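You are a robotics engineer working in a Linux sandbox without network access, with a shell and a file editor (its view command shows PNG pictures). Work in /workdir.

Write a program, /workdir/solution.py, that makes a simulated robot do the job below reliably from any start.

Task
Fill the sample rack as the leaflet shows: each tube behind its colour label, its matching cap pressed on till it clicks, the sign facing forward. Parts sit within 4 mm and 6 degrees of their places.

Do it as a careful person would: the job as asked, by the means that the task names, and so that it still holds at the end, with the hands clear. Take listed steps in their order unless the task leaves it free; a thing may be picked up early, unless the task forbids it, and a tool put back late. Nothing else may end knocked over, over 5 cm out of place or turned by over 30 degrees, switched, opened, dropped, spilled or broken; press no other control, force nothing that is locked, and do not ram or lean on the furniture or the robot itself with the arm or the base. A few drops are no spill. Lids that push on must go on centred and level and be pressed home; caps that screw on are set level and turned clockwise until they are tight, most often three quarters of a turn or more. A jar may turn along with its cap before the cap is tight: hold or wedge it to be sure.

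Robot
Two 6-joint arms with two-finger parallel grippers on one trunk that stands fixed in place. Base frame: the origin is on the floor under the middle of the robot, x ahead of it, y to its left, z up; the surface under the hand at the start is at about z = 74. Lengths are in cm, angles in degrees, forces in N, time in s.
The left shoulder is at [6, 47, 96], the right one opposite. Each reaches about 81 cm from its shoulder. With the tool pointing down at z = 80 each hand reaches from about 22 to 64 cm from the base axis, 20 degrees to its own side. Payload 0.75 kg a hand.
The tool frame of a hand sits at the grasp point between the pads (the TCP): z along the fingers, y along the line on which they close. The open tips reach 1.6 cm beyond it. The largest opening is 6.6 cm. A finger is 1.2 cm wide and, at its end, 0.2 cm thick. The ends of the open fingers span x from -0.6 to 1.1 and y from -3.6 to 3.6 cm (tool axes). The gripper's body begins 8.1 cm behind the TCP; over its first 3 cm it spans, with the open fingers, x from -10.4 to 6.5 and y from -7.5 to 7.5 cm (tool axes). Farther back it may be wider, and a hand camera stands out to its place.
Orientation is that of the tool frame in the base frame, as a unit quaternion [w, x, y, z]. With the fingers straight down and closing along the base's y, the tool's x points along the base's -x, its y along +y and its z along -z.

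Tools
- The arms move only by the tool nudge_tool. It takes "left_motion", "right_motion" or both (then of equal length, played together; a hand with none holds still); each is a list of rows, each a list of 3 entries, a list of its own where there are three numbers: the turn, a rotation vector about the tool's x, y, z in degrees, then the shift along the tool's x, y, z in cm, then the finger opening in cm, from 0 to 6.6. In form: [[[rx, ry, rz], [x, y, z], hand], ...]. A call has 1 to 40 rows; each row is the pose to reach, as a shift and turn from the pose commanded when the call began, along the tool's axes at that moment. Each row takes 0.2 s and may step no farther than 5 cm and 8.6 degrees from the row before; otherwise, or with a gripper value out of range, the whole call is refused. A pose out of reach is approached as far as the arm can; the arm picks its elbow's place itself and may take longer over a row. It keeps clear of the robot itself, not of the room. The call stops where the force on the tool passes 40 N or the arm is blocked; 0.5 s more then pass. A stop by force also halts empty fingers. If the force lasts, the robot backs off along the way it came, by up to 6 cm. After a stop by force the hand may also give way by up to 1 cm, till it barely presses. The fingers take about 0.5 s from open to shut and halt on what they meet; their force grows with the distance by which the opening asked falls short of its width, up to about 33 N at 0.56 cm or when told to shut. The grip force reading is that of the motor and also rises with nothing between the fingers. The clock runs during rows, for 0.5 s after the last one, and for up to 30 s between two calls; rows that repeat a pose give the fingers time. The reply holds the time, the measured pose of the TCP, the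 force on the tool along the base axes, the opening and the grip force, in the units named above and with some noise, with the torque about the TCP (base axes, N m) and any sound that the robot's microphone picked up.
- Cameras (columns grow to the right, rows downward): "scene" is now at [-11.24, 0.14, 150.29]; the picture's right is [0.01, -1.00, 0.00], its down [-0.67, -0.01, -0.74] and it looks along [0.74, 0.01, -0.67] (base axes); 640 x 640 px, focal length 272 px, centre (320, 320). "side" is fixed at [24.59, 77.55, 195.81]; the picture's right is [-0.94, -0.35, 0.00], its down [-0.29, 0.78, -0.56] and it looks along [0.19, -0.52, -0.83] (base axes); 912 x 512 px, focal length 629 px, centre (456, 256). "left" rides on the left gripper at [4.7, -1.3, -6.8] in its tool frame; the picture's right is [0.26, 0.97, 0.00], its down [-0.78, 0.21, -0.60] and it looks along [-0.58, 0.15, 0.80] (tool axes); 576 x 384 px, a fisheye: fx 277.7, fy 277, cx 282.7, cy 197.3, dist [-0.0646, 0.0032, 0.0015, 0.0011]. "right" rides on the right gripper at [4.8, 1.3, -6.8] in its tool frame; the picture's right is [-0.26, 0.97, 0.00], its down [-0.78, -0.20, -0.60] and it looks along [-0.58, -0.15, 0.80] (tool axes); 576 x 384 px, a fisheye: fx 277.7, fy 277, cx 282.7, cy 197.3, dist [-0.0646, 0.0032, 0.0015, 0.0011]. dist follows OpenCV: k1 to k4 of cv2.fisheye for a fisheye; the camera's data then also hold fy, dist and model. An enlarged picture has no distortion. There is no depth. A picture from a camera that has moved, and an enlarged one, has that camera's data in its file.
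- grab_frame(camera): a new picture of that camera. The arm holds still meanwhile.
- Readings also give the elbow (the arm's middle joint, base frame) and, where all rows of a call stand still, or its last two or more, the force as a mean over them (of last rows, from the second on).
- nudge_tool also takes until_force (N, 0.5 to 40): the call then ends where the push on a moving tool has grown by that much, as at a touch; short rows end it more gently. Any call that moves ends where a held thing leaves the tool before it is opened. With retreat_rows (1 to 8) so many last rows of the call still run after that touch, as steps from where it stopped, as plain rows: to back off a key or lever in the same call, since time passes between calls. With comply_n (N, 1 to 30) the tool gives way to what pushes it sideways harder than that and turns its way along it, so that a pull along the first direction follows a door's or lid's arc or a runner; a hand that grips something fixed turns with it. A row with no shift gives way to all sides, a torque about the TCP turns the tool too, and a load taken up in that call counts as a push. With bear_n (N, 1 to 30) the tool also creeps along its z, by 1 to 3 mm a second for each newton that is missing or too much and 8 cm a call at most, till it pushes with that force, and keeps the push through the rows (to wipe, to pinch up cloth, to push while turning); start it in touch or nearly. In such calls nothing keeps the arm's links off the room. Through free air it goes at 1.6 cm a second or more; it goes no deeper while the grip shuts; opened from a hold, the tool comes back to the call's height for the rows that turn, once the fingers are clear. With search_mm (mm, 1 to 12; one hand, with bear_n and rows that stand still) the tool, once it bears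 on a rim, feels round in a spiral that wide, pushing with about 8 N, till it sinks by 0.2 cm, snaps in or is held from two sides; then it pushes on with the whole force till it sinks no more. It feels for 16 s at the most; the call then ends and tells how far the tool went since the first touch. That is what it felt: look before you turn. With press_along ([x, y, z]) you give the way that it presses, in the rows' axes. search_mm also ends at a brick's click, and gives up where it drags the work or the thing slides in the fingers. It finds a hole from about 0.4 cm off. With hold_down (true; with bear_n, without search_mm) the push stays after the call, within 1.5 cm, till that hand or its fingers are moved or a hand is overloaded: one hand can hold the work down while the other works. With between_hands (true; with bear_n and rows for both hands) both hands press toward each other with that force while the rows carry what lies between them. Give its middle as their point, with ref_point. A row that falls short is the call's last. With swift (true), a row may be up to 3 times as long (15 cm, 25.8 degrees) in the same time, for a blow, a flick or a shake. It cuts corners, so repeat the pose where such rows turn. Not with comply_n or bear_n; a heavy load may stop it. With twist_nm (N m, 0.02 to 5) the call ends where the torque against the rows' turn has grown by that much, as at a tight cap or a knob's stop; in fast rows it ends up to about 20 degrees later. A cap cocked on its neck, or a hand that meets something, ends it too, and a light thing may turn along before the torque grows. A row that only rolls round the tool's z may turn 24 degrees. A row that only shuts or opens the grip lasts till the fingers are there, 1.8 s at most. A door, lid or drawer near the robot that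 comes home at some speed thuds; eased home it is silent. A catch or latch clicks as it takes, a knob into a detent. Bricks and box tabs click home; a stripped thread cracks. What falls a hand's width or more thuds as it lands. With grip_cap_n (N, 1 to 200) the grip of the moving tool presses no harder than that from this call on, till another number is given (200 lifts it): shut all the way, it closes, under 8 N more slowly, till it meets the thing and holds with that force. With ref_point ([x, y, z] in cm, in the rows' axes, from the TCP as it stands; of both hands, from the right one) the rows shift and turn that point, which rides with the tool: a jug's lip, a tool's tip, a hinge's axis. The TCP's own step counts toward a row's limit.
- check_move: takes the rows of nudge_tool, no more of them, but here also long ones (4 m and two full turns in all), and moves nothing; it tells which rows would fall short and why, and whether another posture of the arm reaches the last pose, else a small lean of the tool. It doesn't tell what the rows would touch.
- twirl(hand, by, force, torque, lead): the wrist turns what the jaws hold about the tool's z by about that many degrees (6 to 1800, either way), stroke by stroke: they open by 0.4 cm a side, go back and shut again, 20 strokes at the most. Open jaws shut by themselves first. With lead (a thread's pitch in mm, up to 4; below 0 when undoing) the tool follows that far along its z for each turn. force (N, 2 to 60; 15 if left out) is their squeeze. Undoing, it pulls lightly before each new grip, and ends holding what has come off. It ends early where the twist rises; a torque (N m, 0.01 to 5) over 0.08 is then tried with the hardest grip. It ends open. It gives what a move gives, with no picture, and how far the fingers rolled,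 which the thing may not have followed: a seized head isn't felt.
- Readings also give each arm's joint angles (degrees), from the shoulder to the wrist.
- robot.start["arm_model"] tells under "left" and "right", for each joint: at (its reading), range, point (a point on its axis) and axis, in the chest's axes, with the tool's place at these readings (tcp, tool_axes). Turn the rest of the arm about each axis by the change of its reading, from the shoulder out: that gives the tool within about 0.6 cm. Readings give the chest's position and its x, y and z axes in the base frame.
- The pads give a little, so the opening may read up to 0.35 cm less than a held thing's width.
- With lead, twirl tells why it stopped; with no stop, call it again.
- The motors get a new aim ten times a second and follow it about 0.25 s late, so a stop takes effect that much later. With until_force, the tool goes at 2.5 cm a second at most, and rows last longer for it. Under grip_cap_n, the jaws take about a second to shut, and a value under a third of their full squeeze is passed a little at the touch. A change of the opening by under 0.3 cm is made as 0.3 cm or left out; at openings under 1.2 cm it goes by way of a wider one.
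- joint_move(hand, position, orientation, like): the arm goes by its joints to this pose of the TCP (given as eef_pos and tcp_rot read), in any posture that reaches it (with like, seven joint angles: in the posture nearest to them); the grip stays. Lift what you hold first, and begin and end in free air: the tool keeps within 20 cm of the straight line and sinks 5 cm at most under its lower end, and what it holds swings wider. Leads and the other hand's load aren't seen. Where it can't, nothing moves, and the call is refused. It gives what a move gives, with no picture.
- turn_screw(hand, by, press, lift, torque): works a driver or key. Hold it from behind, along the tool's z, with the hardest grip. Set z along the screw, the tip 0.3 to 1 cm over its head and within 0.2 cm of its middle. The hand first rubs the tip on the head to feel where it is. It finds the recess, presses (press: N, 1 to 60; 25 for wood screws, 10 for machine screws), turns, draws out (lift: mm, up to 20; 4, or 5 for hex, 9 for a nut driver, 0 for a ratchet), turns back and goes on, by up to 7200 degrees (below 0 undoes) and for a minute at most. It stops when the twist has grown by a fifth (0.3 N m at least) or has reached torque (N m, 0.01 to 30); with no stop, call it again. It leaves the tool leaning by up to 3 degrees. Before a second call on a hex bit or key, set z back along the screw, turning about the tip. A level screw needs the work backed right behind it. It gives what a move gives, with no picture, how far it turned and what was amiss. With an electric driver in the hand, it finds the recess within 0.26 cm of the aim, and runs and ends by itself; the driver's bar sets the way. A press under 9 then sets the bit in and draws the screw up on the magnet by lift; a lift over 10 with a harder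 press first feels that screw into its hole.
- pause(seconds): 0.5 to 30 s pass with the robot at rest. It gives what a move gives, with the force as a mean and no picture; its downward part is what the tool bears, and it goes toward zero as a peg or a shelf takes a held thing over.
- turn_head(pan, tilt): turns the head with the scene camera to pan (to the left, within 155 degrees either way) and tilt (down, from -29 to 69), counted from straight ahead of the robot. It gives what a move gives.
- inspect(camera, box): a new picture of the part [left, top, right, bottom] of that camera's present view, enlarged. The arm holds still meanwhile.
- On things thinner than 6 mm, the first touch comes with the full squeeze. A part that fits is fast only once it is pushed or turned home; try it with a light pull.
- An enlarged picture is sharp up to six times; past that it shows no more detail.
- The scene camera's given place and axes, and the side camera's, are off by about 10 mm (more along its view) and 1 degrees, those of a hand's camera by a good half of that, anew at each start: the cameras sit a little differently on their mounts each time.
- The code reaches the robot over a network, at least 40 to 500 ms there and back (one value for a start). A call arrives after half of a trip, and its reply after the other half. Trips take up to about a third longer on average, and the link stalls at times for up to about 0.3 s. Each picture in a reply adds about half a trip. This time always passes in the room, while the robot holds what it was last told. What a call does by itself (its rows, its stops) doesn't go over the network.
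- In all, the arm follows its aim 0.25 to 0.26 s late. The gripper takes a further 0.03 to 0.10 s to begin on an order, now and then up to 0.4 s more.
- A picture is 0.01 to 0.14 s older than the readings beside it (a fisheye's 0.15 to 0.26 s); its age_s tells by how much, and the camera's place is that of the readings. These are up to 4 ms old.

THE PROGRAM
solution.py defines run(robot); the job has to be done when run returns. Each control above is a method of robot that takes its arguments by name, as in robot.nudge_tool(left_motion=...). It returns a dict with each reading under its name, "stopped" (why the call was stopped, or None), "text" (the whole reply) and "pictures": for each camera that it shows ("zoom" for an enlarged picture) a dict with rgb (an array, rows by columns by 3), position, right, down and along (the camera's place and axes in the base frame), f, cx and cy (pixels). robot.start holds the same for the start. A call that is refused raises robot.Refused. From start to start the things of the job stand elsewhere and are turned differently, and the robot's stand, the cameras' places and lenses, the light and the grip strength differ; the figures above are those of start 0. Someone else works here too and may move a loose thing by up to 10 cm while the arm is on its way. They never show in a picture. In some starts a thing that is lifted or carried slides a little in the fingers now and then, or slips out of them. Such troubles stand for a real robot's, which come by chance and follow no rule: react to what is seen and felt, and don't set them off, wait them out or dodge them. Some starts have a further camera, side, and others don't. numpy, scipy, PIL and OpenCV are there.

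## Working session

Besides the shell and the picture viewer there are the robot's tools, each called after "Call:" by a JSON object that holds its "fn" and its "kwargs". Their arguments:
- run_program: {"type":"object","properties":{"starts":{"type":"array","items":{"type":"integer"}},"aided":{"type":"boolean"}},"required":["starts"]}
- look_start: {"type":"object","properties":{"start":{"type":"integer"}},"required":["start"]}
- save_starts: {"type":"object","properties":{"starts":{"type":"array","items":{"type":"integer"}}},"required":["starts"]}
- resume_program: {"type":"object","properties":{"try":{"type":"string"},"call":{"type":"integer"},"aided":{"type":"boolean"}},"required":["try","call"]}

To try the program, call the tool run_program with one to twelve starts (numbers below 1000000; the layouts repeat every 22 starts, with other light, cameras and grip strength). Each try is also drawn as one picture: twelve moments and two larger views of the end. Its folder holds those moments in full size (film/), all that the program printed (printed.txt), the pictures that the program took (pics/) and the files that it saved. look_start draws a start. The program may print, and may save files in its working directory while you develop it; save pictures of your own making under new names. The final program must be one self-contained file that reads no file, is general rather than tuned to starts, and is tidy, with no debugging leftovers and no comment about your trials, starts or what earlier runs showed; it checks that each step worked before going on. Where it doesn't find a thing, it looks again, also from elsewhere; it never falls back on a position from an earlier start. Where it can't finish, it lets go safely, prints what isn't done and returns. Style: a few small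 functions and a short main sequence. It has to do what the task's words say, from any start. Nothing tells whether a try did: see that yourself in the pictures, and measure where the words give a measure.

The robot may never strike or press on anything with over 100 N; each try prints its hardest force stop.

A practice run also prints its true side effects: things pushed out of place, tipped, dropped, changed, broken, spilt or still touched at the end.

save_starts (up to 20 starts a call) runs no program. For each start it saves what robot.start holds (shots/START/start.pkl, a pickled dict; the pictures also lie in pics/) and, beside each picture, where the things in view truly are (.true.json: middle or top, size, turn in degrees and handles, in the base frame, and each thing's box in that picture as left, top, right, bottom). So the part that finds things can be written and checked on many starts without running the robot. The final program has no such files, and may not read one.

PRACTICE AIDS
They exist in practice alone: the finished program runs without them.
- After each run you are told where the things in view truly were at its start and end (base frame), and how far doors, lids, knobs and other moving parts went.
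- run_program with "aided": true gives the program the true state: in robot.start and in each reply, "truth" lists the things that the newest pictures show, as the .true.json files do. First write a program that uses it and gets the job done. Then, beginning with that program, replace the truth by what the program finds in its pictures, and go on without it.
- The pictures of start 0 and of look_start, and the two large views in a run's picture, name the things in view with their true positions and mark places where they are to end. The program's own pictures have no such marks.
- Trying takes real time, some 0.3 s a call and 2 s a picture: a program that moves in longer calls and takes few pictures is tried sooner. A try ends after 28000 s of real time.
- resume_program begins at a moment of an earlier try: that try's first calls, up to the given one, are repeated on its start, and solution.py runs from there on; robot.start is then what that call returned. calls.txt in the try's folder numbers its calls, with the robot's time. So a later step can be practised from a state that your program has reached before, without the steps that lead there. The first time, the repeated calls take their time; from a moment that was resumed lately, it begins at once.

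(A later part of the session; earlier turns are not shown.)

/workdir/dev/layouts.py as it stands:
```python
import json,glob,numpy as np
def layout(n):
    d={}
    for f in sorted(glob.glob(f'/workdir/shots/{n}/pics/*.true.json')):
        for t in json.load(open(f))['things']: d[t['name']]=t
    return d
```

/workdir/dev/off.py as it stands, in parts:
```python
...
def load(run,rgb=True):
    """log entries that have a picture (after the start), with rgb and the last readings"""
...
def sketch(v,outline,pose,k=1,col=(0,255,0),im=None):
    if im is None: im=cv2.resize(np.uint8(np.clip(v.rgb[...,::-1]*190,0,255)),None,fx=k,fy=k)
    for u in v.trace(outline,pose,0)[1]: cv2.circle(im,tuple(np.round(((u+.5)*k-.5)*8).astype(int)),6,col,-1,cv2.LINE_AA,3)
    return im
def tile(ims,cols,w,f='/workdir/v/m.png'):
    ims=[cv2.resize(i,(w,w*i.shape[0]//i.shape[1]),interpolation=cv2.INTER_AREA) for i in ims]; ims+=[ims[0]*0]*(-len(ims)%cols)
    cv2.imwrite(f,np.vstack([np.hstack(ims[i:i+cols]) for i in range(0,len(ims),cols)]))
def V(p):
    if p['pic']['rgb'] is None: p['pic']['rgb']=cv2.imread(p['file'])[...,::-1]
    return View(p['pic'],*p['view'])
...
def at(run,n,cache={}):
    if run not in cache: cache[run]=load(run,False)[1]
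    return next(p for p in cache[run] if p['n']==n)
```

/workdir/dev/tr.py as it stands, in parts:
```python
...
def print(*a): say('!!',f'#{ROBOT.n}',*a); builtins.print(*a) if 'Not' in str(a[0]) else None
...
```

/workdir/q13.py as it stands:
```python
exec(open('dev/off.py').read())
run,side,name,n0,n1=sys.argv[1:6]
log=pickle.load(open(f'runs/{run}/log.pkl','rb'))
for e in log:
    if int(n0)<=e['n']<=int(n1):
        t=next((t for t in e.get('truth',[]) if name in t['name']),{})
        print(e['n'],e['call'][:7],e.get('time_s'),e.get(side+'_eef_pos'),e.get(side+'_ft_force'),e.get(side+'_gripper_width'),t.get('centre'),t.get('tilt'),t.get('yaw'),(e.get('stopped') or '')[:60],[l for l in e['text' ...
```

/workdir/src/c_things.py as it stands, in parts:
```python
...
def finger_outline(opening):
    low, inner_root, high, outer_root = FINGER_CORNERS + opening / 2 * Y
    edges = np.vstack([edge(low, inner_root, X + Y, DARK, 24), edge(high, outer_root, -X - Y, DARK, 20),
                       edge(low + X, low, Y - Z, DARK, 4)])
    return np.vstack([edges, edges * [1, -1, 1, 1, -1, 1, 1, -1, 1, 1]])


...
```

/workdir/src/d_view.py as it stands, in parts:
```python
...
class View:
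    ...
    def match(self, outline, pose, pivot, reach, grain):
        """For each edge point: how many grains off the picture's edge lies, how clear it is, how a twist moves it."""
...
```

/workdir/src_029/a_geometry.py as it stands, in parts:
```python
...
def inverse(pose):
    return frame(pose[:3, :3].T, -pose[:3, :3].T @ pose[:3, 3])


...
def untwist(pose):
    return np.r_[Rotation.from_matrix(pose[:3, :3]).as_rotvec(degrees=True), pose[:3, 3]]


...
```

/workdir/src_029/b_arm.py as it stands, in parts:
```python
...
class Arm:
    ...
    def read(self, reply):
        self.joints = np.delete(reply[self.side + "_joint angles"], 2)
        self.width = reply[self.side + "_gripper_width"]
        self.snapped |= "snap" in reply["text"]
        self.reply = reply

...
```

View /workdir/v/m.png

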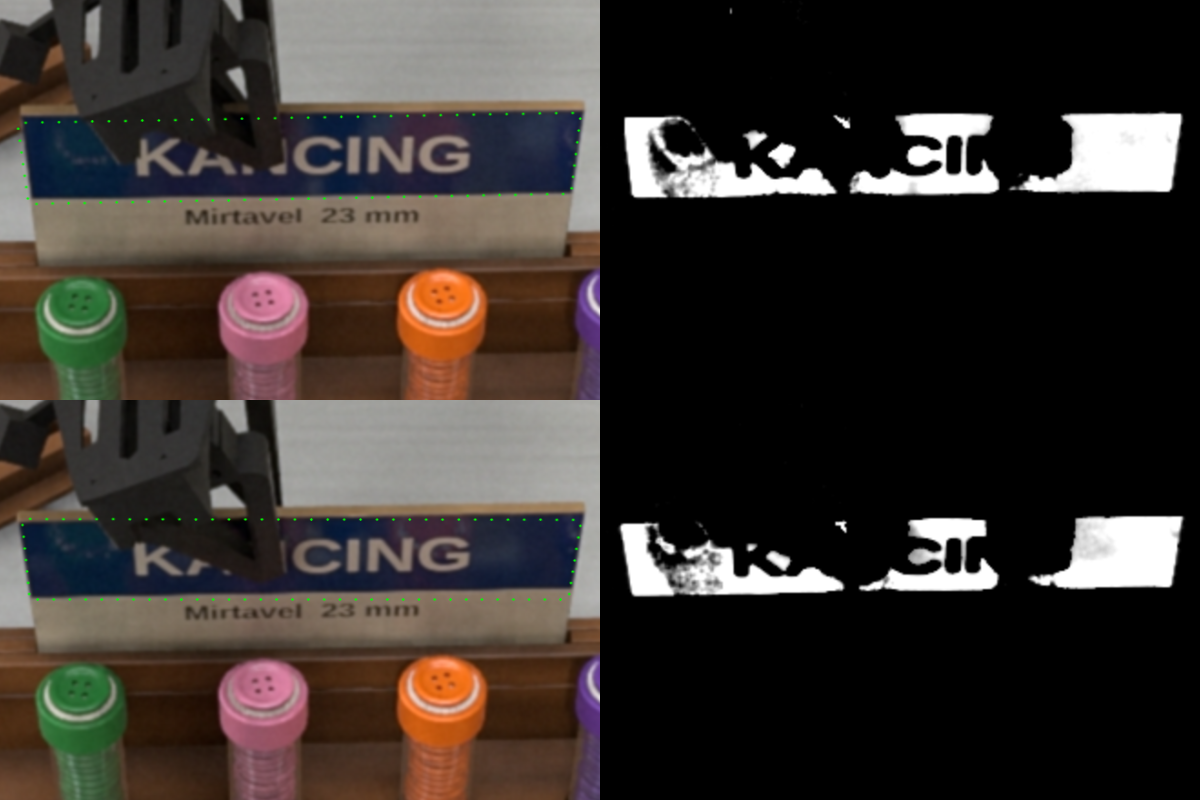

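```bash
cd /workdir && sed -n '/== add_part orange tube/,$p' runs/030_start34/out.txt | head -24 | cut -c1-190; python q13.py 030_start34 left 'orange button' 325 358 | cut -c1-190
```

```text
#301 == add_part orange tube play [0.38 0.07 -0.18 -0.04] [0.35 0.30 -0.40 0.17]
#304 survey 3 rack [35.13 -1.23] -88.9 true [35.30 -1.60] -90
#306 locate orange tube [35.53 43.51] moved [0.13 -0.19] sup 1.00 vs true [-0.97 0.41]
#308 locate orange tube [35.53 43.57] moved [0.00 0.06] sup 1.00 vs true [-0.97 0.47]
#312 hold l orange tube tilt 14 w 2.55 fit [-0.66 -0.06 0.14] sup 0.98 gain 0.0 true-mine [0.99 0.26 0.12] tilt 1 vs 0
#315 hold l orange tube tilt 14 w 2.55 fit [-0.35 -0.05 0.13] sup 0.94 gain 0.0 true-mine [0.27 -0.12 0.09] tilt 1 vs 0
#315 rack [35.16 -1.40 74.00] yaw -88.8 lean 0.4 sup 0.93
#317 hold l orange tube tilt 14 w 2.55 fit [-0.28 -0.08 0.15] sup 0.83 gain 0.0 true-mine [0.29 -0.17 0.13] tilt 1 vs 1
#317 rack [35.00 -1.25 73.94] yaw -88.8 lean 0.2 sup 0.89
#323 hover [0.00 -0.49 3.42] lean 7 true [-0.05 -0.54 3.49] tilt 8 [2.5, -4.7, -4.9]  
#324 in [1.48 -0.03 2.09] lean 4 true [0.89 -0.03 2.36] tilt 11 [11.5, -13.6, 22.1]  
#328 hold l orange tube tilt 14 w 2.55 fit [5.00 -0.00 0.28] sup 0.90 gain 3.2 true-mine [0.16 -0.15 0.18] tilt 6 vs 0
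#328 rack [35.07 -1.25 74.00] yaw -88.8 lean 0.3 sup 0.93
#330 hold l orange tube tilt 14 w 2.55 fit [5.09 -0.00 0.30] sup 0.90 gain 3.8 true-mine [0.19 -0.17 0.27] tilt 7 vs 1
#330 rack [34.97 -1.19 73.82] yaw -88.9 lean 0.1 sup 0.90
#335 hover [0.01 0.49 3.23] lean 12 true [-0.61 0.45 3.45] tilt 12 [12.1, -28.9, 0.0]  
#336 in [1.85 -0.07 1.92] lean 4 true [1.07 -0.06 2.26] tilt 13 [12.7, -19.3, 24.9]  
#340 hold l orange tube tilt 21 w 2.55 fit [7.37 -0.01 -1.81] sup 0.58 gain 5.6 true-mine [-0.09 -0.11 2.20] tilt 18 vs 8
#340 rack [35.05 -1.27 74.00] yaw -88.8 lean 0.2 sup 0.90
#342 hold l orange tube tilt 27 w 2.55 fit [12.82 -0.10 0.50] sup 0.79 gain 5.3 true-mine [0.72 -0.20 -0.09] tilt 11 vs 6
#342 rack [34.97 -1.18 73.94] yaw -88.8 lean 0.2 sup 0.90
!! #342 the orange tube has slid in the fingers
#347 hold l orange tube tilt 14 w 2.55 fit [7.21 -0.02 -2.20] sup 0.55 gain 3.4 true-mine [-0.54 -1.23 -0.10] tilt 4 vs 13
#356 == add_part orange tube play [0.15 -0.07 -0.04 0.14] [0.35 0.30 -0.40 0.17]
325 nudge_t 479.1 [36.69, -7.86, 98.92] [-3.8, 8.4, -8.2] 2.55 [37.0, -6.9, 95.6] 3 -119.0  []
326 joint_m 479.9 [36.53, -7.79, 99.04] [-9.0, 15.8, -6.9] 2.55 [36.8, -6.8, 95.7] 4 -119.0  []
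327 nudge_t 481.2 [36.48, -6.6, 98.27] [-12.6, 22.4, -6.7] 2.55 [36.7, -5.4, 95.0] 6 -118.0  []
328 inspect None None None None [36.7, -5.4, 95.0] 6 -118.0  []
329 nudge_t 483.0 [36.96, -7.39, 92.8] [3.4, -8.0, 5.3] 2.55 [37.2, -6.2, 89.6] 7 -118.0  []
330 inspect None None None None [37.2, -6.2, 89.6] 7 -118.0  []
331 nudge_t 484.7 [35.65, -8.15, 90.72] [-2.8, 4.7, 1.2] 2.55 [36.3, -6.4, 87.7] 12 -118.0  []
332 nudge_t 486.1 [35.58, -8.11, 88.9] [12.9, -29.0, -0.3] 2.55 [36.3, -6.4, 85.8] 13 -118.0  []
333 nudge_t 487.4 [35.71, -8.38, 90.34] [-4.8, 12.3, -4.9] 2.55 [36.4, -6.7, 87.2] 12 -117.0  []
334 nudge_t 488.6 [35.5, -8.1, 88.69] [-5.7, 14.3, -3.0] 2.55 [36.2, -6.4, 85.7] 13 -118.0  []
335 nudge_t 489.8 [35.69, -8.22, 89.34] [12.1, -28.9, 0.0] 2.55 [36.4, -6.5, 86.3] 12 -118.0  []
336 nudge_t 496.8 [37.55, -7.99, 88.37] [12.7, -19.3, 24.9] 2.55 [37.8, -6.9, 85.2] 13 -120.0  []
337 nudge_t 499.2 [36.98, -7.94, 98.48] [-13.4, 23.7, -7.2] 2.55 [37.1, -6.7, 95.3] 14 -121.0  []
338 joint_m 500.1 [36.86, -7.99, 98.71] [1.2, -1.8, -0.3] 2.55 [37.0, -6.8, 95.5] 14 -122.0  []
339 nudge_t 501.4 [36.31, -6.43, 98.34] [1.2, -1.8, 0.2] 2.55 [36.3, -5.0, 95.3] 18 -120.0  []
340 inspect None None None None [36.3, -5.0, 95.3] 18 -120.0  []
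341 nudge_t 503.1 [36.72, -7.16, 94.69] [12.1, -24.1, 2.7] 2.55 [37.1, -6.1, 91.5] 11 -120.0  []
342 inspect None None None None [37.1, -6.1, 91.5] 11 -120.0  []
343 nudge_t 504.6 [36.6, -7.2, 94.82] [-8.0, 14.4, -5.4] 2.55 [37.0, -6.1, 91.6] 11 -120.0  []
344 nudge_t 506.8 [36.42, -7.29, 97.92] [-11.8, 23.2, -7.7] 2.55 [36.8, -6.2, 94.7] 11 -121.0  []
345 joint_m 507.6 [36.26, -7.4, 97.97] [7.2, -14.9, 4.9] 2.55 [36.6, -6.3, 94.8] 11 -122.0  []
346 nudge_t 512.0 [36.24, 47.93, 97.44] [10.5, -3.5, 0.7] 2.55 [36.4, 48.4, 94.2] 4 -10.0  []
347 inspect None None None None [36.4, 48.4, 94.2] 4 -10.0  []
348 nudge_t 514.2 [36.37, 47.64, 84.92] [2.3, -1.5, 5.9] 2.55 [36.2, 47.4, 81.8] 16 -10.0  []
349 nudge_t 515.8 [36.45, 47.9, 82.44] [2.0, -1.4, 6.1] 2.55 [36.3, 47.7, 79.3] 16 -10.0  []
350 nudge_t 517.8 [36.66, 48.08, 81.95] [-0.4, 0.0, 20.6] 2.55 [36.5, 47.8, 78.9] 18 -10.0  []
351 nudge_t 518.9 [36.69, 48.12, 82.0] [-3.3, -0.1, 3.4] 2.55 [36.5, 47.8, 78.9] 18 -11.0  []
352 nudge_t 520.3 [36.74, 48.12, 82.02] [-3.4, 0.8, 1.0] 4.45 [37.8, 51.3, 75.4] 90 -21.0  []
353 nudge_t 522.5 [36.9, 48.04, 91.71] [0.4, -0.3, -7.9] 4.45 [37.8, 51.3, 75.4] 90 -21.0  []
354 nudge_t 523.7 [36.94, 48.03, 91.76] [1.7, -0.5, -8.3] 4.45 [37.8, 51.3, 75.4] 90 -21.0  []
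355 nudge_t 524.7 [36.96, 48.02, 91.82] [2.3, 0.2, -7.8] 4.45 [37.8, 51.3, 75.4] 90 -21.0  []
356 nudge_t 525.9 [36.99, 48.02, 91.86] [1.8, -0.5, -7.6] 4.45 [37.8, 51.3, 75.4] 90 -21.0  []
357 nudge_t 529.2 [28.99, 46.74, 106.01] [2.1, -0.9, -8.1] 4.45 [37.8, 51.3, 75.4] 90 -21.0  []
358 inspect None None None None [37.8, 51.3, 75.4] 90 -21.0  []
```

```bash
cd /workdir && cat > ins.py <<'E'
import sys,re,glob,collections,numpy as np
rows=[]; fits=[]
for f in sorted(f for r in sys.argv[1:] for f in glob.glob(f'runs/{r}_start*/out.txt')):
    L=open(f).read().split('\n'); name=None
    for i,l in enumerate(L):
        m=re.match(r'#(\d+) hold (\w) (\w+ \w+) tilt (\d+) w \S+ fit \[(.*?)\] sup (\S+) gain (\S+)(?: true-mine \[(.*?)\] tilt (\d+) vs (\d+))?',l)
        if m:
            name=(m[2],m[3],m[4])
            if 'tube' in m[3]: fits.append((f.split('/')[1],m[1],m[3],[float(x) for x in m[5].split()],float(m[6]),float(m[7]),m[8],m[9],m[10]))
        m=re.match(r'#(\d+) hover \[(\S+) (\S+) (\S+)\] lean (\d+)',l)
        if m:
            n=re.match(r'#\d+ in \[(\S+) (\S+) (\S+)\]',L[i+1])
            if n: rows.append((f.split('/')[1],m[1],name,int(m[5]),[float(x) for x in n.groups()],l,L[i+1]))
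C=collections.Counter((r[2][1].split()[1],r[3]>9 if 'tube' in r[2][1] else r[3]>16,r[4][2]<0.65) for r in rows); print(sorted(C.items()))
for r in rows:
    if r[4][2]>0.5 or abs(r[4][0])>0.6 or (r[3]<10 if 'tube' in r[2][1] else r[3]<16): print(r[0],r[2],r[5][:75],'|',r[6][:75])
print(len(fits),'tube holds; large:')
for x in fits:
    if abs(x[3][0])>2.2 or x[5]>3.3: print(*x)
E
python ins.py 029 030
```

```text
[(('cap', True, False), 1), (('cap', True, True), 120), (('tube', False, False), 1), (('tube', False, True), 11), (('tube', True, False), 1), (('tube', True, True), 115)]
029_start24 ('l', 'orange tube', '22') #364 hover [-0.10 -0.43 3.49] lean 7 true [-0.41 -0.30 3.49] tilt 7 [-5.4,  | #365 in [0.28 -0.00 0.02] lean 1 true [0.01 0.03 0.05] tilt 1 [-7.9, 16.0, 
029_start25 ('l', 'orange tube', '30') #289 hover [0.05 0.38 3.52] lean 7 true [-0.25 0.44 3.59] tilt 7 [-4.5, 8.7 | #290 in [0.54 -0.17 -0.10] lean 1 true [0.13 -0.11 -0.05] tilt 1 [3.4, -8.9
029_start26 ('l', 'orange tube', '30') #481 hover [-0.10 -0.43 3.32] lean 7 true [-0.29 -0.38 3.59] tilt 8 [-7.2,  | #482 in [0.20 0.05 -0.29] lean 1 true [-0.02 0.03 0.05] tilt 1 [-7.5, 16.6,
029_start28 ('l', 'orange tube', '30') #303 hover [-0.09 -0.41 3.38] lean 7 true [-0.35 -0.37 3.29] tilt 7 [-0.8,  | #304 in [0.31 0.08 0.09] lean 1 true [-0.03 0.04 -0.05] tilt 0 [-6.3, 16.9,
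029_start31 ('l', 'orange tube', '14') #302 hover [0.29 0.18 3.58] lean 7 true [0.05 0.39 3.48] tilt 6 [-0.8, -1.1 | #303 in [0.43 -0.22 0.00] lean 1 true [0.10 -0.05 0.05] tilt 2 [7.6, -14.6,
029_start31 ('l', 'blue tube', '22') #563 hover [-0.12 0.49 3.19] lean 12 true [-0.54 0.53 3.16] tilt 11 [2.1, - | #564 in [0.66 -0.08 0.01] lean 1 true [0.15 0.01 0.05] tilt 2 [2.3, -10.7, 
030_start33 ('l', 'orange tube', '22') #296 hover [-0.03 -0.46 3.59] lean 7 true [0.04 -0.44 3.49] tilt 7 [10.3, - | #297 in [0.27 -0.06 0.17] lean 1 true [0.13 -0.09 0.05] tilt 2 [-11.2, 22.3
030_start34 ('l', 'orange tube', '14') #323 hover [0.00 -0.49 3.42] lean 7 true [-0.05 -0.54 3.49] tilt 8 [2.5, -4 | #324 in [1.48 -0.03 2.09] lean 4 true [0.89 -0.03 2.36] tilt 11 [11.5, -13.
030_start34 ('l', 'orange tube', '14') #335 hover [0.01 0.49 3.23] lean 12 true [-0.61 0.45 3.45] tilt 12 [12.1, - | #336 in [1.85 -0.07 1.92] lean 4 true [1.07 -0.06 2.26] tilt 13 [12.7, -19.
030_start38 ('l', 'orange tube', '30') #350 hover [0.05 -0.45 3.46] lean 7 true [-0.12 -0.38 3.29] tilt 8 [-3.0, 6 | #351 in [0.20 -0.04 0.04] lean 1 true [0.05 0.12 -0.05] tilt 0 [-7.0, 18.6,
030_start38 ('l', 'blue tube', '14') #608 hover [0.05 -0.54 3.52] lean 7 true [-0.14 -0.41 3.59] tilt 8 [-0.1, 1 | #609 in [0.23 -0.10 -0.14] lean 1 true [0.03 -0.04 0.05] tilt 1 [-5.7, 16.4
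030_start38 ('l', 'yellow cap', '30') #767 hover [-0.03 -0.56 2.23] lean 20 true [-0.01 -0.30 2.31] tilt 20 [-2.1 | #768 in [0.61 0.13 0.83] lean 2 true [0.57 0.33 0.85] tilt 10 [-3.9, 10.4, 
030_start39 ('l', 'blue tube', '38') #563 hover [0.04 -0.61 3.58] lean 7 true [-0.24 -0.66 3.39] tilt 8 [1.6, -5 | #564 in [0.19 -0.15 0.18] lean 1 true [0.00 -0.10 -0.05] tilt 0 [-5.7, 21.3
030_start40 ('l', 'blue tube', '14') #681 hover [-0.08 0.48 3.67] lean 7 true [-0.20 0.46 3.59] tilt 8 [-0.3, 3. | #682 in [0.24 -0.19 0.04] lean 1 true [0.07 -0.18 -0.05] tilt 1 [2.9, -8.8,
030_start40 ('l', 'red cap', '14') #780 hover [0.01 0.58 2.04] lean 20 true [0.06 0.52 1.71] tilt 20 [6.4, -12 | #781 in [0.29 -0.14 0.53] lean 1 true [0.30 -0.12 0.15] tilt 2 [4.8, -14.7,
030_start43 ('l', 'orange tube', '14') #327 hover [0.25 -0.76 3.76] lean 8 true [0.52 -0.70 3.69] tilt 8 [-5.1, 6. | #328 in [0.25 0.01 0.15] lean 1 true [0.29 0.08 0.05] tilt 2 [-3.9, 6.6, 11
456 tube holds; large:
029_start23 118 blue tube [-0.47, -0.07, -1.38] 0.98 6.2 -1.17 -0.24 0.06 0 0
029_start23 355 pink tube [-0.31, 0.0, -1.11] 0.61 6.7 0.19 0.60 -0.06 1 0
029_start23 357 pink tube [-0.29, 0.01, -1.12] 0.63 7.4 0.19 0.61 0.01 1 0
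029_start23 639 blue tube [-3.65, 0.04, -1.11] 0.74 0.1 -0.18 0.34 0.20 1 0
029_start24 66 purple tube [-3.65, 0.07, -0.69] 0.66 2.3 -0.18 0.23 0.18 1 0
029_start24 70 purple tube [-7.59, -0.02, -1.67] 0.49 1.1 -0.14 0.10 0.13 2 0
029_start24 300 green tube [-4.07, -0.0, -1.21] 0.81 0.8 -0.15 0.46 0.14 1 0
029_start24 329 pink tube [-6.74, 0.0, -1.99] 0.37 0.0 -0.38 0.17 -0.09 1 0
029_start24 385 purple tube [-5.32, -0.08, -1.19] 0.73 1.4 -0.33 0.19 0.06 1 0
029_start24 387 purple tube [-4.68, -0.05, -1.15] 0.69 0.6 -0.33 0.12 0.01 1 0
029_start24 566 red tube [-2.26, -0.06, -0.97] 0.71 2.4 -0.13 0.08 -0.14 0 0
029_start24 600 blue tube [-3.13, -0.02, -1.39] 0.61 0.0 -0.52 -0.05 -0.06 2 1
029_start24 604 blue tube [-3.74, 0.02, -1.34] 0.83 1.0 -0.25 -0.02 0.07 2 1
029_start25 255 pink tube [-2.34, 0.08, -0.09] 0.71 0.1 0.33 -0.06 -0.19 1 0
029_start25 505 blue tube [-6.88, -0.02, -1.6] 0.57 0.2 0.38 0.24 0.43 1 1
029_start26 97 blue tube [-3.66, -0.05, -1.49] 0.67 0.3 0.63 -0.29 0.13 0 0
029_start26 139 purple tube [-2.57, 0.01, 0.09] 0.78 0.6 0.24 -0.65 0.13 0 0
029_start26 143 purple tube [-4.4, 0.03, -1.45] 0.72 0.5 0.48 -0.32 0.10 0 0
029_start26 443 pink tube [-8.22, 0.03, -0.15] 0.44 1.8 0.65 -0.49 -0.03 1 0
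029_start26 448 pink tube [-1.92, 0.04, -0.74] 0.62 4.5 0.79 -0.24 -0.90 0 1
029_start26 450 pink tube [-1.98, 0.02, -0.73] 0.71 5.1 0.61 -0.28 -0.24 1 2
029_start26 700 red tube [-2.91, 0.03, -0.5] 0.92 4.5 0.62 -0.36 -0.11 1 2
029_start26 702 red tube [-2.42, 0.04, -0.43] 0.84 4.5 0.63 -0.40 -0.07 2 1
029_start26 728 blue tube [-5.08, 0.1, -1.57] 0.88 1.8 0.79 0.01 0.20 2 0
029_start26 730 blue tube [-3.11, 0.01, 0.05] 0.8 0.2 0.78 -0.10 0.23 2 0
029_start28 70 purple tube [-6.64, -0.01, -1.18] 0.75 0.2 0.70 0.15 0.16 0 0
029_start28 73 purple tube [-6.21, -0.02, -1.26] 0.74 1.6 0.46 0.47 0.11 0 0
029_start28 245 green tube [-2.57, 0.05, -0.01] 0.6 0.1 0.38 0.21 0.01 0 0
029_start28 325 purple tube [-5.02, -0.04, -1.73] 0.87 1.2 0.36 0.16 -0.12 1 0
029_start28 327 purple tube [-5.36, -0.04, -1.79] 0.8 0.7 0.37 0.10 -0.15 1 0
029_start28 515 red tube [-3.47, -0.01, -1.1] 0.87 1.5 0.41 0.45 -0.08 0 0
029_start28 541 blue tube [0.28, 0.08, -0.37] 0.87 4.0 0.24 0.29 -0.18 0 0
029_start28 549 blue tube [-0.21, 0.08, -0.41] 0.87 3.6 0.41 0.19 -0.39 1 1
029_start30 303 pink tube [-5.01, 0.01, -1.54] 0.58 1.6 -0.11 0.05 -0.21 1 1
029_start30 305 pink tube [-3.95, -0.01, -1.47] 0.52 1.1 -0.18 -0.02 -0.15 0 0
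029_start30 352 purple tube [-2.42, -0.02, -0.86] 0.67 3.0 -0.24 -0.04 -0.08 0 0
029_start30 512 black tube [-5.0, -0.04, -0.91] 0.75 0.7 0.25 -0.18 0.01 0 0
029_start30 537 red tube [-3.94, 0.02, -0.26] 0.8 3.2 0.22 -0.05 0.24 1 1
029_start30 541 red tube [-2.93, 0.02, 0.13] 0.64 2.0 0.30 0.01 0.04 1 1
029_start30 543 red tube [-2.61, 0.02, 0.15] 0.6 2.2 0.37 0.01 -0.00 1 0
029_start31 265 pink tube [-3.64, 0.0, -0.71] 0.48 2.2 -0.56 -0.52 -0.01 0 0
029_start31 271 pink tube [-2.65, -0.01, -0.1] 0.6 1.1 -0.39 -0.14 -0.22 0 0
029_start31 501 black tube [3.11, -0.01, 0.11] 0.67 0.1 -0.04 -0.36 0.00 1 0
029_start31 550 blue tube [-2.55, -0.06, -0.96] 0.83 0.6 -0.01 -0.64 -0.06 1 0
029_start31 554 blue tube [-3.4, 0.05, -1.18] 0.74 0.1 -0.24 -0.40 -0.06 1 1
029_start31 556 blue tube [-2.91, 0.04, -1.2] 0.76 0.3 -0.33 -0.46 -0.03 1 0
030_start27 227 green tube [-2.35, -0.02, -1.06] 0.54 2.2 -0.16 0.52 -0.26 0 0
030_start27 229 green tube [-3.08, -0.02, -1.1] 0.54 2.3 -0.17 0.54 -0.21 0 0
030_start27 255 pink tube [-3.3, 0.08, -0.51] 0.67 1.7 0.59 0.85 0.19 1 0
030_start27 473 black tube [2.52, -0.02, 0.21] 0.73 0.2 -0.29 0.44 0.08 1 0
030_start27 529 blue tube [-2.85, 0.09, -0.36] 0.73 2.8 -0.01 0.38 -0.33 1 0
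030_start33 242 green tube [-6.32, -0.02, -1.11] 0.46 0.9 -0.43 0.22 0.03 0 1
030_start33 244 green tube [-2.41, 0.09, 0.17] 0.61 0.8 -0.37 0.24 0.07 1 0
030_start33 469 black tube [-2.48, 0.04, 0.07] 0.88 1.0 -0.42 0.15 -0.13 1 1
030_start34 256 green tube [-7.26, 0.01, -1.66] 0.82 0.2 0.50 -0.32 0.01 2 0
030_start34 258 green tube [-6.83, 0.04, -1.57] 0.84 0.1 0.44 -0.42 0.04 2 0
030_start34 282 pink tube [-5.93, 0.04, -0.98] 0.6 4.4 -0.24 -0.67 0.02 1 1
030_start34 287 pink tube [-4.26, 0.0, -1.41] 0.48 6.6 0.22 -0.46 -0.27 1 4
030_start34 289 pink tube [-4.15, 0.01, -1.4] 0.55 7.0 0.24 -0.50 -0.31 3 0
030_start34 328 orange tube [5.0, -0.0, 0.28] 0.9 3.2 0.16 -0.15 0.18 6 0
030_start34 330 orange tube [5.09, -0.0, 0.3] 0.9 3.8 0.19 -0.17 0.27 7 1
030_start34 340 orange tube [7.37, -0.01, -1.81] 0.58 5.6 -0.09 -0.11 2.20 18 8
030_start34 342 orange tube [12.82, -0.1, 0.5] 0.79 5.3 0.72 -0.20 -0.09 11 6
030_start34 347 orange tube [7.21, -0.02, -2.2] 0.55 3.4 -0.54 -1.23 -0.10 4 13
030_start35 253 green tube [-2.21, 0.04, 0.2] 0.58 1.2 0.26 0.06 0.15 0 0
030_start35 255 green tube [-3.58, 0.05, 0.19] 0.59 1.1 0.30 0.06 0.13 0 0
030_start35 284 pink tube [-8.75, 0.02, -0.06] 0.59 1.4 0.32 -0.10 0.03 1 0
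030_start35 333 purple tube [-3.02, 0.04, 0.13] 0.78 0.5 0.12 -0.20 0.17 0 0
030_start35 512 black tube [3.14, -0.02, 0.19] 0.67 0.4 0.22 0.07 0.12 0 0
030_start35 534 red tube [-6.79, -0.02, -2.17] 0.58 1.4 0.01 -0.18 -0.04 1 1
030_start36 71 orange tube [-3.29, 0.01, -1.01] 0.36 1.1 -0.71 0.03 0.07 4 0
030_start36 75 orange tube [-4.12, 0.04, -1.31] 0.47 0.7 -0.73 -0.06 0.26 3 0
030_start37 70 purple tube [-5.58, 0.02, 0.28] 0.47 3.8 -0.04 -0.15 0.17 1 1
030_start37 75 purple tube [-3.25, 0.01, 0.36] 0.61 4.3 -0.12 -0.16 0.14 1 1
030_start38 137 blue tube [-5.94, -0.01, -1.42] 0.85 1.7 -0.05 -0.11 0.20 1 0
030_start38 319 pink tube [-9.11, 0.03, -0.14] 0.69 1.1 -0.35 -0.13 -0.01 0 0
030_start38 368 purple tube [-3.25, -0.03, -0.79] 0.43 0.8 -0.29 -0.25 0.13 1 1
030_start38 374 purple tube [0.09, 0.05, -1.0] 0.96 6.0 -0.32 -0.05 0.04 2 0
030_start38 376 purple tube [-0.08, 0.06, -1.0] 0.98 6.0 -0.35 -0.07 0.07 1 0
030_start38 602 blue tube [-5.04, -0.01, -1.32] 0.63 1.1 -0.12 -0.18 0.19 1 0
030_start38 604 blue tube [-4.81, 0.01, -1.33] 0.65 0.4 -0.16 -0.14 0.24 1 0
030_start39 271 pink tube [-8.29, 0.01, -2.17] 0.63 0.2 0.21 0.19 -0.10 0 0
030_start39 326 purple tube [-2.99, 0.01, -0.91] 0.82 0.8 0.92 0.46 -0.03 1 0
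030_start39 485 black tube [-2.68, 0.03, 0.23] 0.7 0.8 -0.46 0.62 0.24 1 0
030_start39 513 red tube [-2.46, -0.02, -0.45] 0.76 1.2 0.83 0.47 0.16 0 0
030_start39 519 red tube [-8.31, 0.0, -2.08] 0.7 1.4 0.08 0.06 -0.02 0 0
030_start40 74 green tube [-2.52, 0.03, 0.5] 0.78 4.6 0.11 0.07 -0.07 1 2
030_start40 78 green tube [-6.39, 0.06, -0.42] 0.79 6.2 0.05 -0.13 0.84 3 4
030_start40 104 orange tube [0.41, -0.14, -0.37] 1.0 4.5 0.04 -0.39 -0.13 0 1
030_start40 124 red tube [-2.86, -0.06, -1.32] 0.83 0.8 0.15 -0.09 0.07 1 0
030_start40 347 green tube [-5.6, -0.03, -1.59] 0.46 0.0 0.03 0.06 -0.00 1 0
030_start40 349 green tube [-4.75, -0.06, -1.57] 0.56 0.2 -0.01 0.09 -0.01 1 0
030_start40 373 pink tube [-2.45, 0.05, -0.26] 0.64 1.1 0.74 0.30 0.02 1 0
030_start40 378 pink tube [-2.6, -0.01, 0.14] 0.5 0.4 0.34 -0.13 0.14 1 0
030_start40 380 pink tube [-2.45, -0.01, 0.16] 0.52 1.2 0.34 -0.17 0.19 1 0
030_start40 438 purple tube [-3.71, 0.01, 0.28] 0.44 4.0 0.73 -0.27 0.25 1 0
030_start40 442 purple tube [-4.62, -0.0, 0.1] 0.57 6.4 0.43 -0.15 0.16 1 4
030_start40 444 purple tube [-4.47, 0.01, 0.1] 0.61 6.1 0.40 -0.19 0.17 5 0
030_start40 642 red tube [-2.49, 0.03, -0.68] 0.87 3.2 0.45 0.49 0.03 1 0
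030_start40 645 red tube [-7.09, 0.02, -1.86] 0.85 2.3 0.08 -0.16 0.12 2 0
030_start40 675 blue tube [-5.05, -0.01, -1.31] 0.52 1.4 0.24 0.03 0.06 0 0
030_start41 284 green tube [-2.62, 0.09, -0.27] 0.6 1.3 0.13 -0.64 -0.30 0 0
030_start41 317 pink tube [-8.34, 0.04, -0.02] 0.42 0.9 -0.23 -0.52 0.06 1 0
030_start41 319 pink tube [-8.58, 0.03, -0.02] 0.38 2.2 -0.20 -0.54 0.14 2 0
030_start41 606 red tube [-0.81, -0.04, -0.5] 0.56 3.8 -0.19 -0.73 0.16 0 0
030_start42 145 purple tube [-3.96, 0.06, -2.2] 0.85 1.8 -0.22 0.42 -0.17 1 0
030_start43 99 purple tube [-3.0, -0.06, -1.24] 0.61 0.2 0.56 0.24 0.12 0 0
030_start43 348 purple tube [-4.99, -0.02, -1.59] 0.47 0.4 0.42 0.20 -0.07 1 0
030_start43 350 purple tube [-4.57, -0.01, -1.55] 0.51 0.4 0.44 0.17 -0.05 1 0
030_start43 507 black tube [-5.81, 0.03, -1.16] 0.75 0.4 0.32 0.16 0.01 1 0
030_start43 509 black tube [-3.64, 0.06, 0.11] 0.7 0.1 0.34 0.28 -0.06 1 0
030_start43 569 blue tube [-3.7, 0.06, -1.49] 0.82 4.2 0.24 0.18 -0.14 1 0
030_start43 595 yellow tube [-4.47, 0.01, 0.48] 0.78 8.2 1.16 0.42 0.01 0 4
030_start43 599 yellow tube [-4.47, -0.0, 0.52] 0.7 8.2 0.79 0.15 -0.30 4 0
030_start43 601 yellow tube [-4.29, 0.01, 0.5] 0.76 9.1 0.83 -0.01 -0.24 4 0
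```

```bash
cd /workdir && sed -n '/^#12[0-9] survey/,/^#160/p' runs/030_start36/out.txt | head -14 | cut -c1-190; grep ' pin ' runs/030_start36/out.txt | cut -c1-170; echo; tail -n +2 runs/030_start37/out.txt | head -12 | cut -c1-220; echo; sed -n '/^#22[0-9] /,/^#262/p' runs/030_start42/out.txt | cut -c1-190
```

```text
#141 pin l tilt 24 [0.09 -0.19 1.88] [-9.5, 7.0, 21.4] [56.5, -0.7, 79.9] -100.0 0 
#157 pin l tilt 24 [-0.19 -0.22 1.87] [-1.8, 0.6, 0.4] [56.5, -0.7, 79.9] -100.0 0 stopped in row 7 (left hand): the force on the tool passed its limit a
#176 pin l tilt 24 [0.28 -0.16 2.07] [-17.4, 13.3, 20.9] [56.5, -0.7, 79.9] -100.0 0 
#197 pin l tilt 24 [0.22 -0.22 2.05] [-25.8, 21.4, 20.4] [56.5, -0.7, 79.9] -100.0 0 
#213 pin l tilt 24 [-0.00 -0.22 1.81] [-7.2, 5.3, 23.2] [56.5, -0.7, 79.9] -100.0 0 
#232 pin l tilt 24 [-0.06 -0.18 1.92] [-13.9, 10.3, 21.5] [56.5, -0.7, 79.9] -100.0 0 
#250 pin l tilt 24 [0.21 -0.16 2.02] [-18.9, 15.8, 19.3] [56.5, -0.7, 79.9] -100.0 0 
#268 pin l tilt 24 [0.17 -0.13 1.99] [-11.5, 12.0, 21.5] [56.5, -0.7, 79.9] -100.0 0 

#55 == set_up_rack play [0.02 0.29 -0.27 0.28] [0.52 0.50 -0.37 -0.10]
#58 survey 3 rack [59.07 9.33] -92.9 true [58.90 8.90] -93 black tube [55.70 -6.70 74.00] true [39.2, 44.2, 78.8] tilt 0
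#60 locate purple tube [51.57 -11.38] moved [0.07 -0.48] sup 0.66 vs true [0.17 0.32]
#62 locate purple tube [51.53 -11.40] moved [-0.04 -0.01] sup 0.63 vs true [0.13 0.30]
#70 hold r purple tube tilt 14 w 2.58 fit [-5.58 0.02 0.28] sup 0.47 gain 3.8 true-mine [-0.04 -0.15 0.17] tilt 1 vs 1
#75 hold r purple tube tilt 14 w 2.55 fit [-3.25 0.01 0.36] sup 0.61 gain 4.3 true-mine [-0.12 -0.16 0.14] tilt 1 vs 1
#85 survey 3 rack [59.07 9.32] -92.9 true [58.90 8.90] -93 black tube [55.70 -6.70 74.00] true [39.2, 44.2, 78.8] tilt 0
!! #85 the black tube is out of reach
#89 == set_up_rack play [0.02 0.29 -0.27 0.28] [0.26 -0.14 -0.13 0.20]
#92 survey 3 rack [59.07 9.33] -92.9 true [58.90 8.90] -93 black tube [55.70 -6.70 74.00] true [39.2, 44.2, 78.8] tilt 0
!! #92 the black tube is out of reach
#96 == set_up_rack play [0.02 0.29 -0.27 0.28] [0.26 -0.14 -0.13 0.20]

#220 pin r tilt 24 [-0.24 0.02 0.09] [-8.6, -11.2, 3.8] [47.7, 4.1, 79.9] -16.0 0 
#221 pin r tilt 24 [0.24 0.87 0.01] [17.4, 21.9, -0.1] [47.7, 4.1, 79.9] -16.0 0 
#222 pin r tilt 24 [-0.50 0.50 0.02] [13.5, 21.7, 0.7] [47.1, 2.8, 79.9] -19.0 0 
#223 pin r tilt 24 [-0.56 0.37 0.04] [11.7, 23.8, 1.2] [46.8, 1.8, 79.9] -19.0 0 
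#224 pin r tilt 24 [-0.35 0.48 0.11] [7.2, 24.0, 2.1] [46.7, 1.0, 79.9] -19.0 0 
#225 pin r tilt 24 [0.00 0.22 0.18] [8.0, 24.4, 2.0] [46.6, -1.2, 79.9] -20.0 0 
#226 pin r tilt 24 [0.20 -0.26 0.19] [10.3, 23.3, 1.5] [46.2, -3.5, 79.9] -20.0 0 
#227 pin r tilt 24 [0.08 -0.23 0.23] [12.2, 21.9, 1.0] [45.8, -5.5, 79.9] -22.0 0 
#228 pin r tilt 24 [0.05 0.02 0.34] [9.6, 20.6, 0.0] [45.3, -7.1, 79.9] -23.0 0 
#229 pin r tilt 24 [0.03 -0.16 0.37] [10.2, 20.1, 0.5] [44.9, -9.1, 79.9] -24.0 0 
#230 pin r tilt 24 [-0.08 0.12 0.48] [10.6, 20.0, -0.6] [44.3, -10.6, 79.9] -25.0 0 
#231 pin r tilt 24 [-0.09 0.08 0.47] [6.3, 16.4, -0.8] [44.3, -10.7, 79.9] -25.0 0 
#238 survey 3 rack [38.78 -8.17] -24.5 true [44.30 -10.70] -25
#240 rack [38.75 -8.22 74.00] yaw -24.5 lean 0.0 sup 0.08
!! #240 the rack is not where it was
#245 == set_up_rack play [0.39 -0.05 -0.25 0.22] [0.52 -0.40 -0.18 0.17]
#249 survey 3 rack [38.78 -8.17] -24.5 true [44.30 -10.70] -25
#251 rack [38.76 -8.18 74.02] yaw -24.4 lean 0.0 sup 0.11
!! #251 the rack is not where it was
#256 == set_up_rack play [0.51 -0.05 -0.25 0.07] [0.52 -0.40 -0.18 0.17]
#260 survey 3 rack [38.78 -8.17] -24.5 true [44.30 -10.70] -25
#262 rack [38.75 -8.21 74.02] yaw -24.5 lean 0.0 sup 0.11
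```

```bash
cd /workdir && grep -B4 -m1 ' pin ' runs/030_start36/out.txt | cut -c1-170; grep 'survey\| rack \[' runs/030_start42/out.txt | cut -c1-120 | head -14; cat > q10.py <<'E'
exec(open('dev/off.py').read())
ims=[]
log,P=load('030_start36',False)
for p in [p for p in P if p['note'] and p['note'][0]=='rack'][:2]:
    v=V(p); ims.append(cv2.resize(sketch(v,rack_outline,p['note'][1],1),(660,440)))
for n in (56,57):
    v=V(at('030_start37',n)); ims.append(cv2.resize(np.uint8(np.clip(v.rgb[...,::-1]*190,0,255))[100:526],(660,440)))
tile(ims,2,660)
E
python q10.py
```

```text
#124 hold r green cap tilt 14 w 3.06 fit [-0.19 0.06 0.02] sup 0.90 gain 0.0 true-mine [0.24 0.75 0.13] tilt 0 vs 1
#135 survey 3 rack [56.88 -1.29] -100.7 true [56.50 -0.70] -100
#137 rack [57.13 -1.42 74.09] yaw -100.9 lean 0.9 sup 0.98
#139 rack [56.86 -1.06 73.94] yaw -100.9 lean 0.6 sup 0.94
#141 pin l tilt 24 [0.09 -0.19 1.88] [-9.5, 7.0, 21.4] [56.5, -0.7, 79.9] -100.0 0 
#57 survey 3 rack [56.46 2.86] 4.8 true [56.10 3.00] 5
#80 survey 3 rack [56.46 2.86] 4.8 true [56.10 3.00] 5
#107 survey 3 rack [56.46 2.85] 4.8 true [56.10 3.00] 5
#109 rack [56.45 2.90 74.06] yaw 4.7 lean 0.1 sup 0.89
#111 rack [56.30 2.83 74.17] yaw 5.0 lean 0.1 sup 0.81
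#133 survey 3 rack [41.87 5.77] -16.4 true [47.70 4.10] -16
#159 survey 3 rack [41.87 5.77] -16.4 true [47.70 4.10] -16
#183 survey 3 rack [41.87 5.77] -16.4 true [47.70 4.10] -16
#193 survey 3 rack [41.87 5.77] -16.4 true [47.70 4.10] -16
#214 survey 3 rack [41.87 5.77] -16.4 true [47.70 4.10] -16
#216 rack [41.87 5.74 74.04] yaw -16.3 lean 0.2 sup 0.82
#218 rack [41.78 5.70 74.04] yaw -16.2 lean 0.1 sup 0.73
#238 survey 3 rack [38.78 -8.17] -24.5 true [44.30 -10.70] -25
#240 rack [38.75 -8.22 74.00] yaw -24.5 lean 0.0 sup 0.08
```

View /workdir/v/m.png

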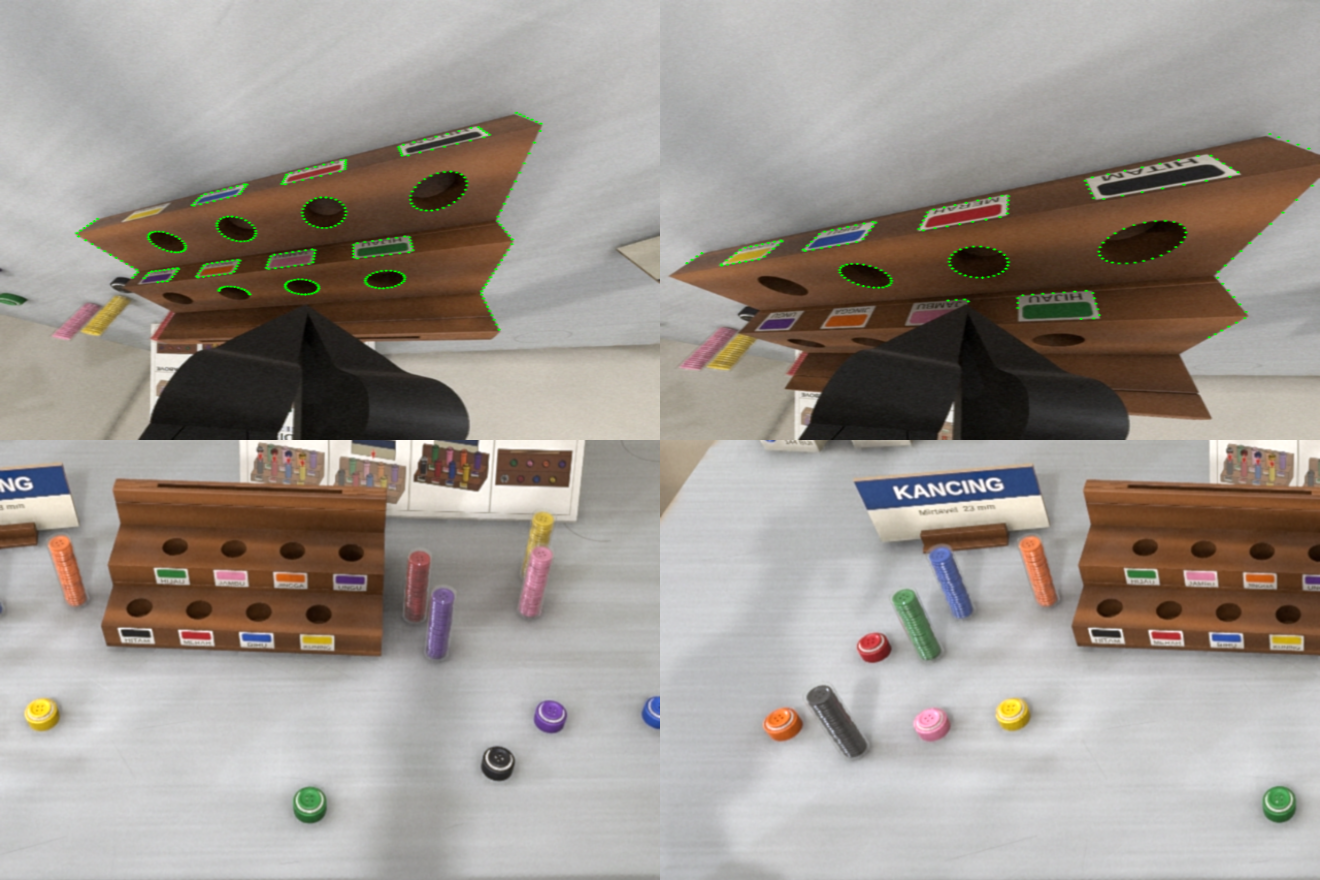

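```bash
cd /workdir && cat > q10.py <<'E'
exec(open('dev/off.py').read())
ims=[]
log,P=load('030_start36',False)
S=[e for e in log if 'state' in e][-1]['state']
for h in S['hands']: print(h['side'],'offset',h['offset'],'mount vs nominal',untwist(inverse(h['nominal_mount'])@h['mount']),len(h['sightings']))
for r in glob.glob('runs/030_start*')+glob.glob('runs/029_start*'):
    l=pickle.load(open(r+'/log.pkl','rb')); s=[e for e in l if 'state' in e][1]['state']; print(r[5:],*[(untwist(inverse(h['nominal_mount'])@h['mount']),len(h['sightings'])) for h in s['hands']])
p=[p for p in P if p['camera']=='left'][0]; v=V(p); H=v.hand; v.hand=None; v.pose=H@S['hands'][0]['mount']; print(p['n'])
ims.append(cv2.resize(sketch(v,lambda e:finger_outline(6.6),H,1),(660,560)))
p=at('030_start36',139); v=V(p); H=v.hand; v.hand=None
ims.append(cv2.resize(sketch(v,lambda e:finger_outline(v.opening),H,1),(660,560)))
tile(ims,2,660)
E
python q10.py
```

```text
left offset [ 0.67 -0.15 -0.34 -0.63  0.21  3.15] mount vs nominal [ 0.05 -1.5   0.29  0.76 -1.11 -1.01] 8
right offset [-0.29  0.26 -0.12 -1.37  0.95 -0.62] mount vs nominal [-0.55 -0.14  0.2   0.19  0.23  0.01] 8
030_start35 (array([-0.71,  0.15,  0.  , -0.11,  0.5 ,  0.34]), 8) (array([-0.61, -0.35,  0.4 ,  0.28, -0.51,  1.01]), 8)
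030_start41 (array([ 0.18, -0.49,  0.29, -0.7 ,  0.22,  0.69]), 8) (array([-0.65,  0.08,  0.44,  0.3 , -0.13,  0.82]), 8)
030_start42 (array([-0.72,  0.08,  0.9 ,  0.14,  0.36,  0.02]), 6) (array([-0.24, -0.05,  0.33,  0.46,  0.66,  0.05]), 8)
030_start34 (array([-0.26,  0.11,  0.23,  0.26, -0.16, -0.56]), 8) (array([-0.27, -0.09,  0.43, -0.05,  0.76,  0.85]), 7)
030_start33 (array([ 0.04, -0.19, -0.19, -0.31,  0.15, -0.73]), 8) (array([-0.16, -0.17, -0.28,  0.81,  0.01, -0.52]), 8)
030_start40 (array([-0.48,  0.75,  0.39,  0.09,  0.05, -0.63]), 2) (array([-1.11, -0.33,  0.51, -0.06, -0.2 ,  1.18]), 6)
030_start36 (array([ 0.05, -1.5 ,  0.29,  0.76, -1.11, -1.01]), 8) (array([-0.55, -0.14,  0.2 ,  0.19,  0.23,  0.01]), 8)
030_start38 (array([-0.11, -0.17,  0.24, -0.12,  0.15, -1.09]), 8) (array([-0.33, -0.44,  0.68, -0.05, -0.12, -0.54]), 8)
030_start43 (array([-0.22,  0.59, -0.35,  0.42, -0.26,  0.01]), 8) (array([-0.25, -0.8 ,  0.07, -0.09, -0.44,  0.33]), 8)
030_start39 (array([-0.45, -0.03, -0.2 , -0.85,  0.35, -0.78]), 7) (array([-0.69, -0.27,  0.32, -0.16, -0.07,  0.99]), 7)
030_start37 (array([-0.51, -0.19, -0.66, -0.12, -0.09, -0.68]), 8) (array([-0.43,  0.22,  0.02,  0.04,  0.41,  0.04]), 8)
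030_start27 (array([-0.04,  0.14,  0.02,  0.05,  0.21,  0.03]), 8) (array([-0.53, -0.17,  0.46, -0.19,  0.2 ,  0.53]), 8)
029_start30 (array([-0.39,  0.06, -0.43, -0.14,  0.11, -0.98]), 7) (array([-0.64, -0.18, -0.65,  0.5 , -0.4 , -0.03]), 8)
029_start25 (array([-0.15, -0.11, -0.24, -0.28,  0.01, -0.01]), 8) (array([-0.42, -0.53, -0.07,  0.14,  0.29,  0.46]), 8)
029_start23 (array([-0.29, -0.3 ,  0.28, -0.13, -0.1 ,  0.82]), 6) (array([-0.22,  0.05,  0.23,  0.25,  0.46,  0.66]), 8)
029_start24 (array([-0.  ,  0.05, -0.28,  0.32, -0.35, -0.21]), 8) (array([-0.28,  0.06,  0.62,  0.54, -0.68,  0.51]), 8)
029_start26 (array([-0.21, -0.21, -0.59, -0.59,  0.09, -0.02]), 8) (array([-0.38, -0.24, -0.23,  0.29,  0.06,  0.57]), 8)
029_start31 (array([ 0.03, -0.01, -0.46,  0.34,  0.15, -0.86]), 6) (array([ 0.09, -0.34, -0.24,  0.22, -0.23, -0.79]), 8)
029_start28 (array([-0.89,  0.42,  0.  , -0.07,  0.63,  0.76]), 8) (array([-0.3 , -0.43, -0.11, -0.02,  0.09, -0.17]), 7)
029_start32 (array([-0.11,  0.23, -0.02, -0.1 , -0.62,  0.38]), 5) (array([-0.16,  0.  ,  0.03, -0.16,  0.18, -0.2 ]), 7)
8
```

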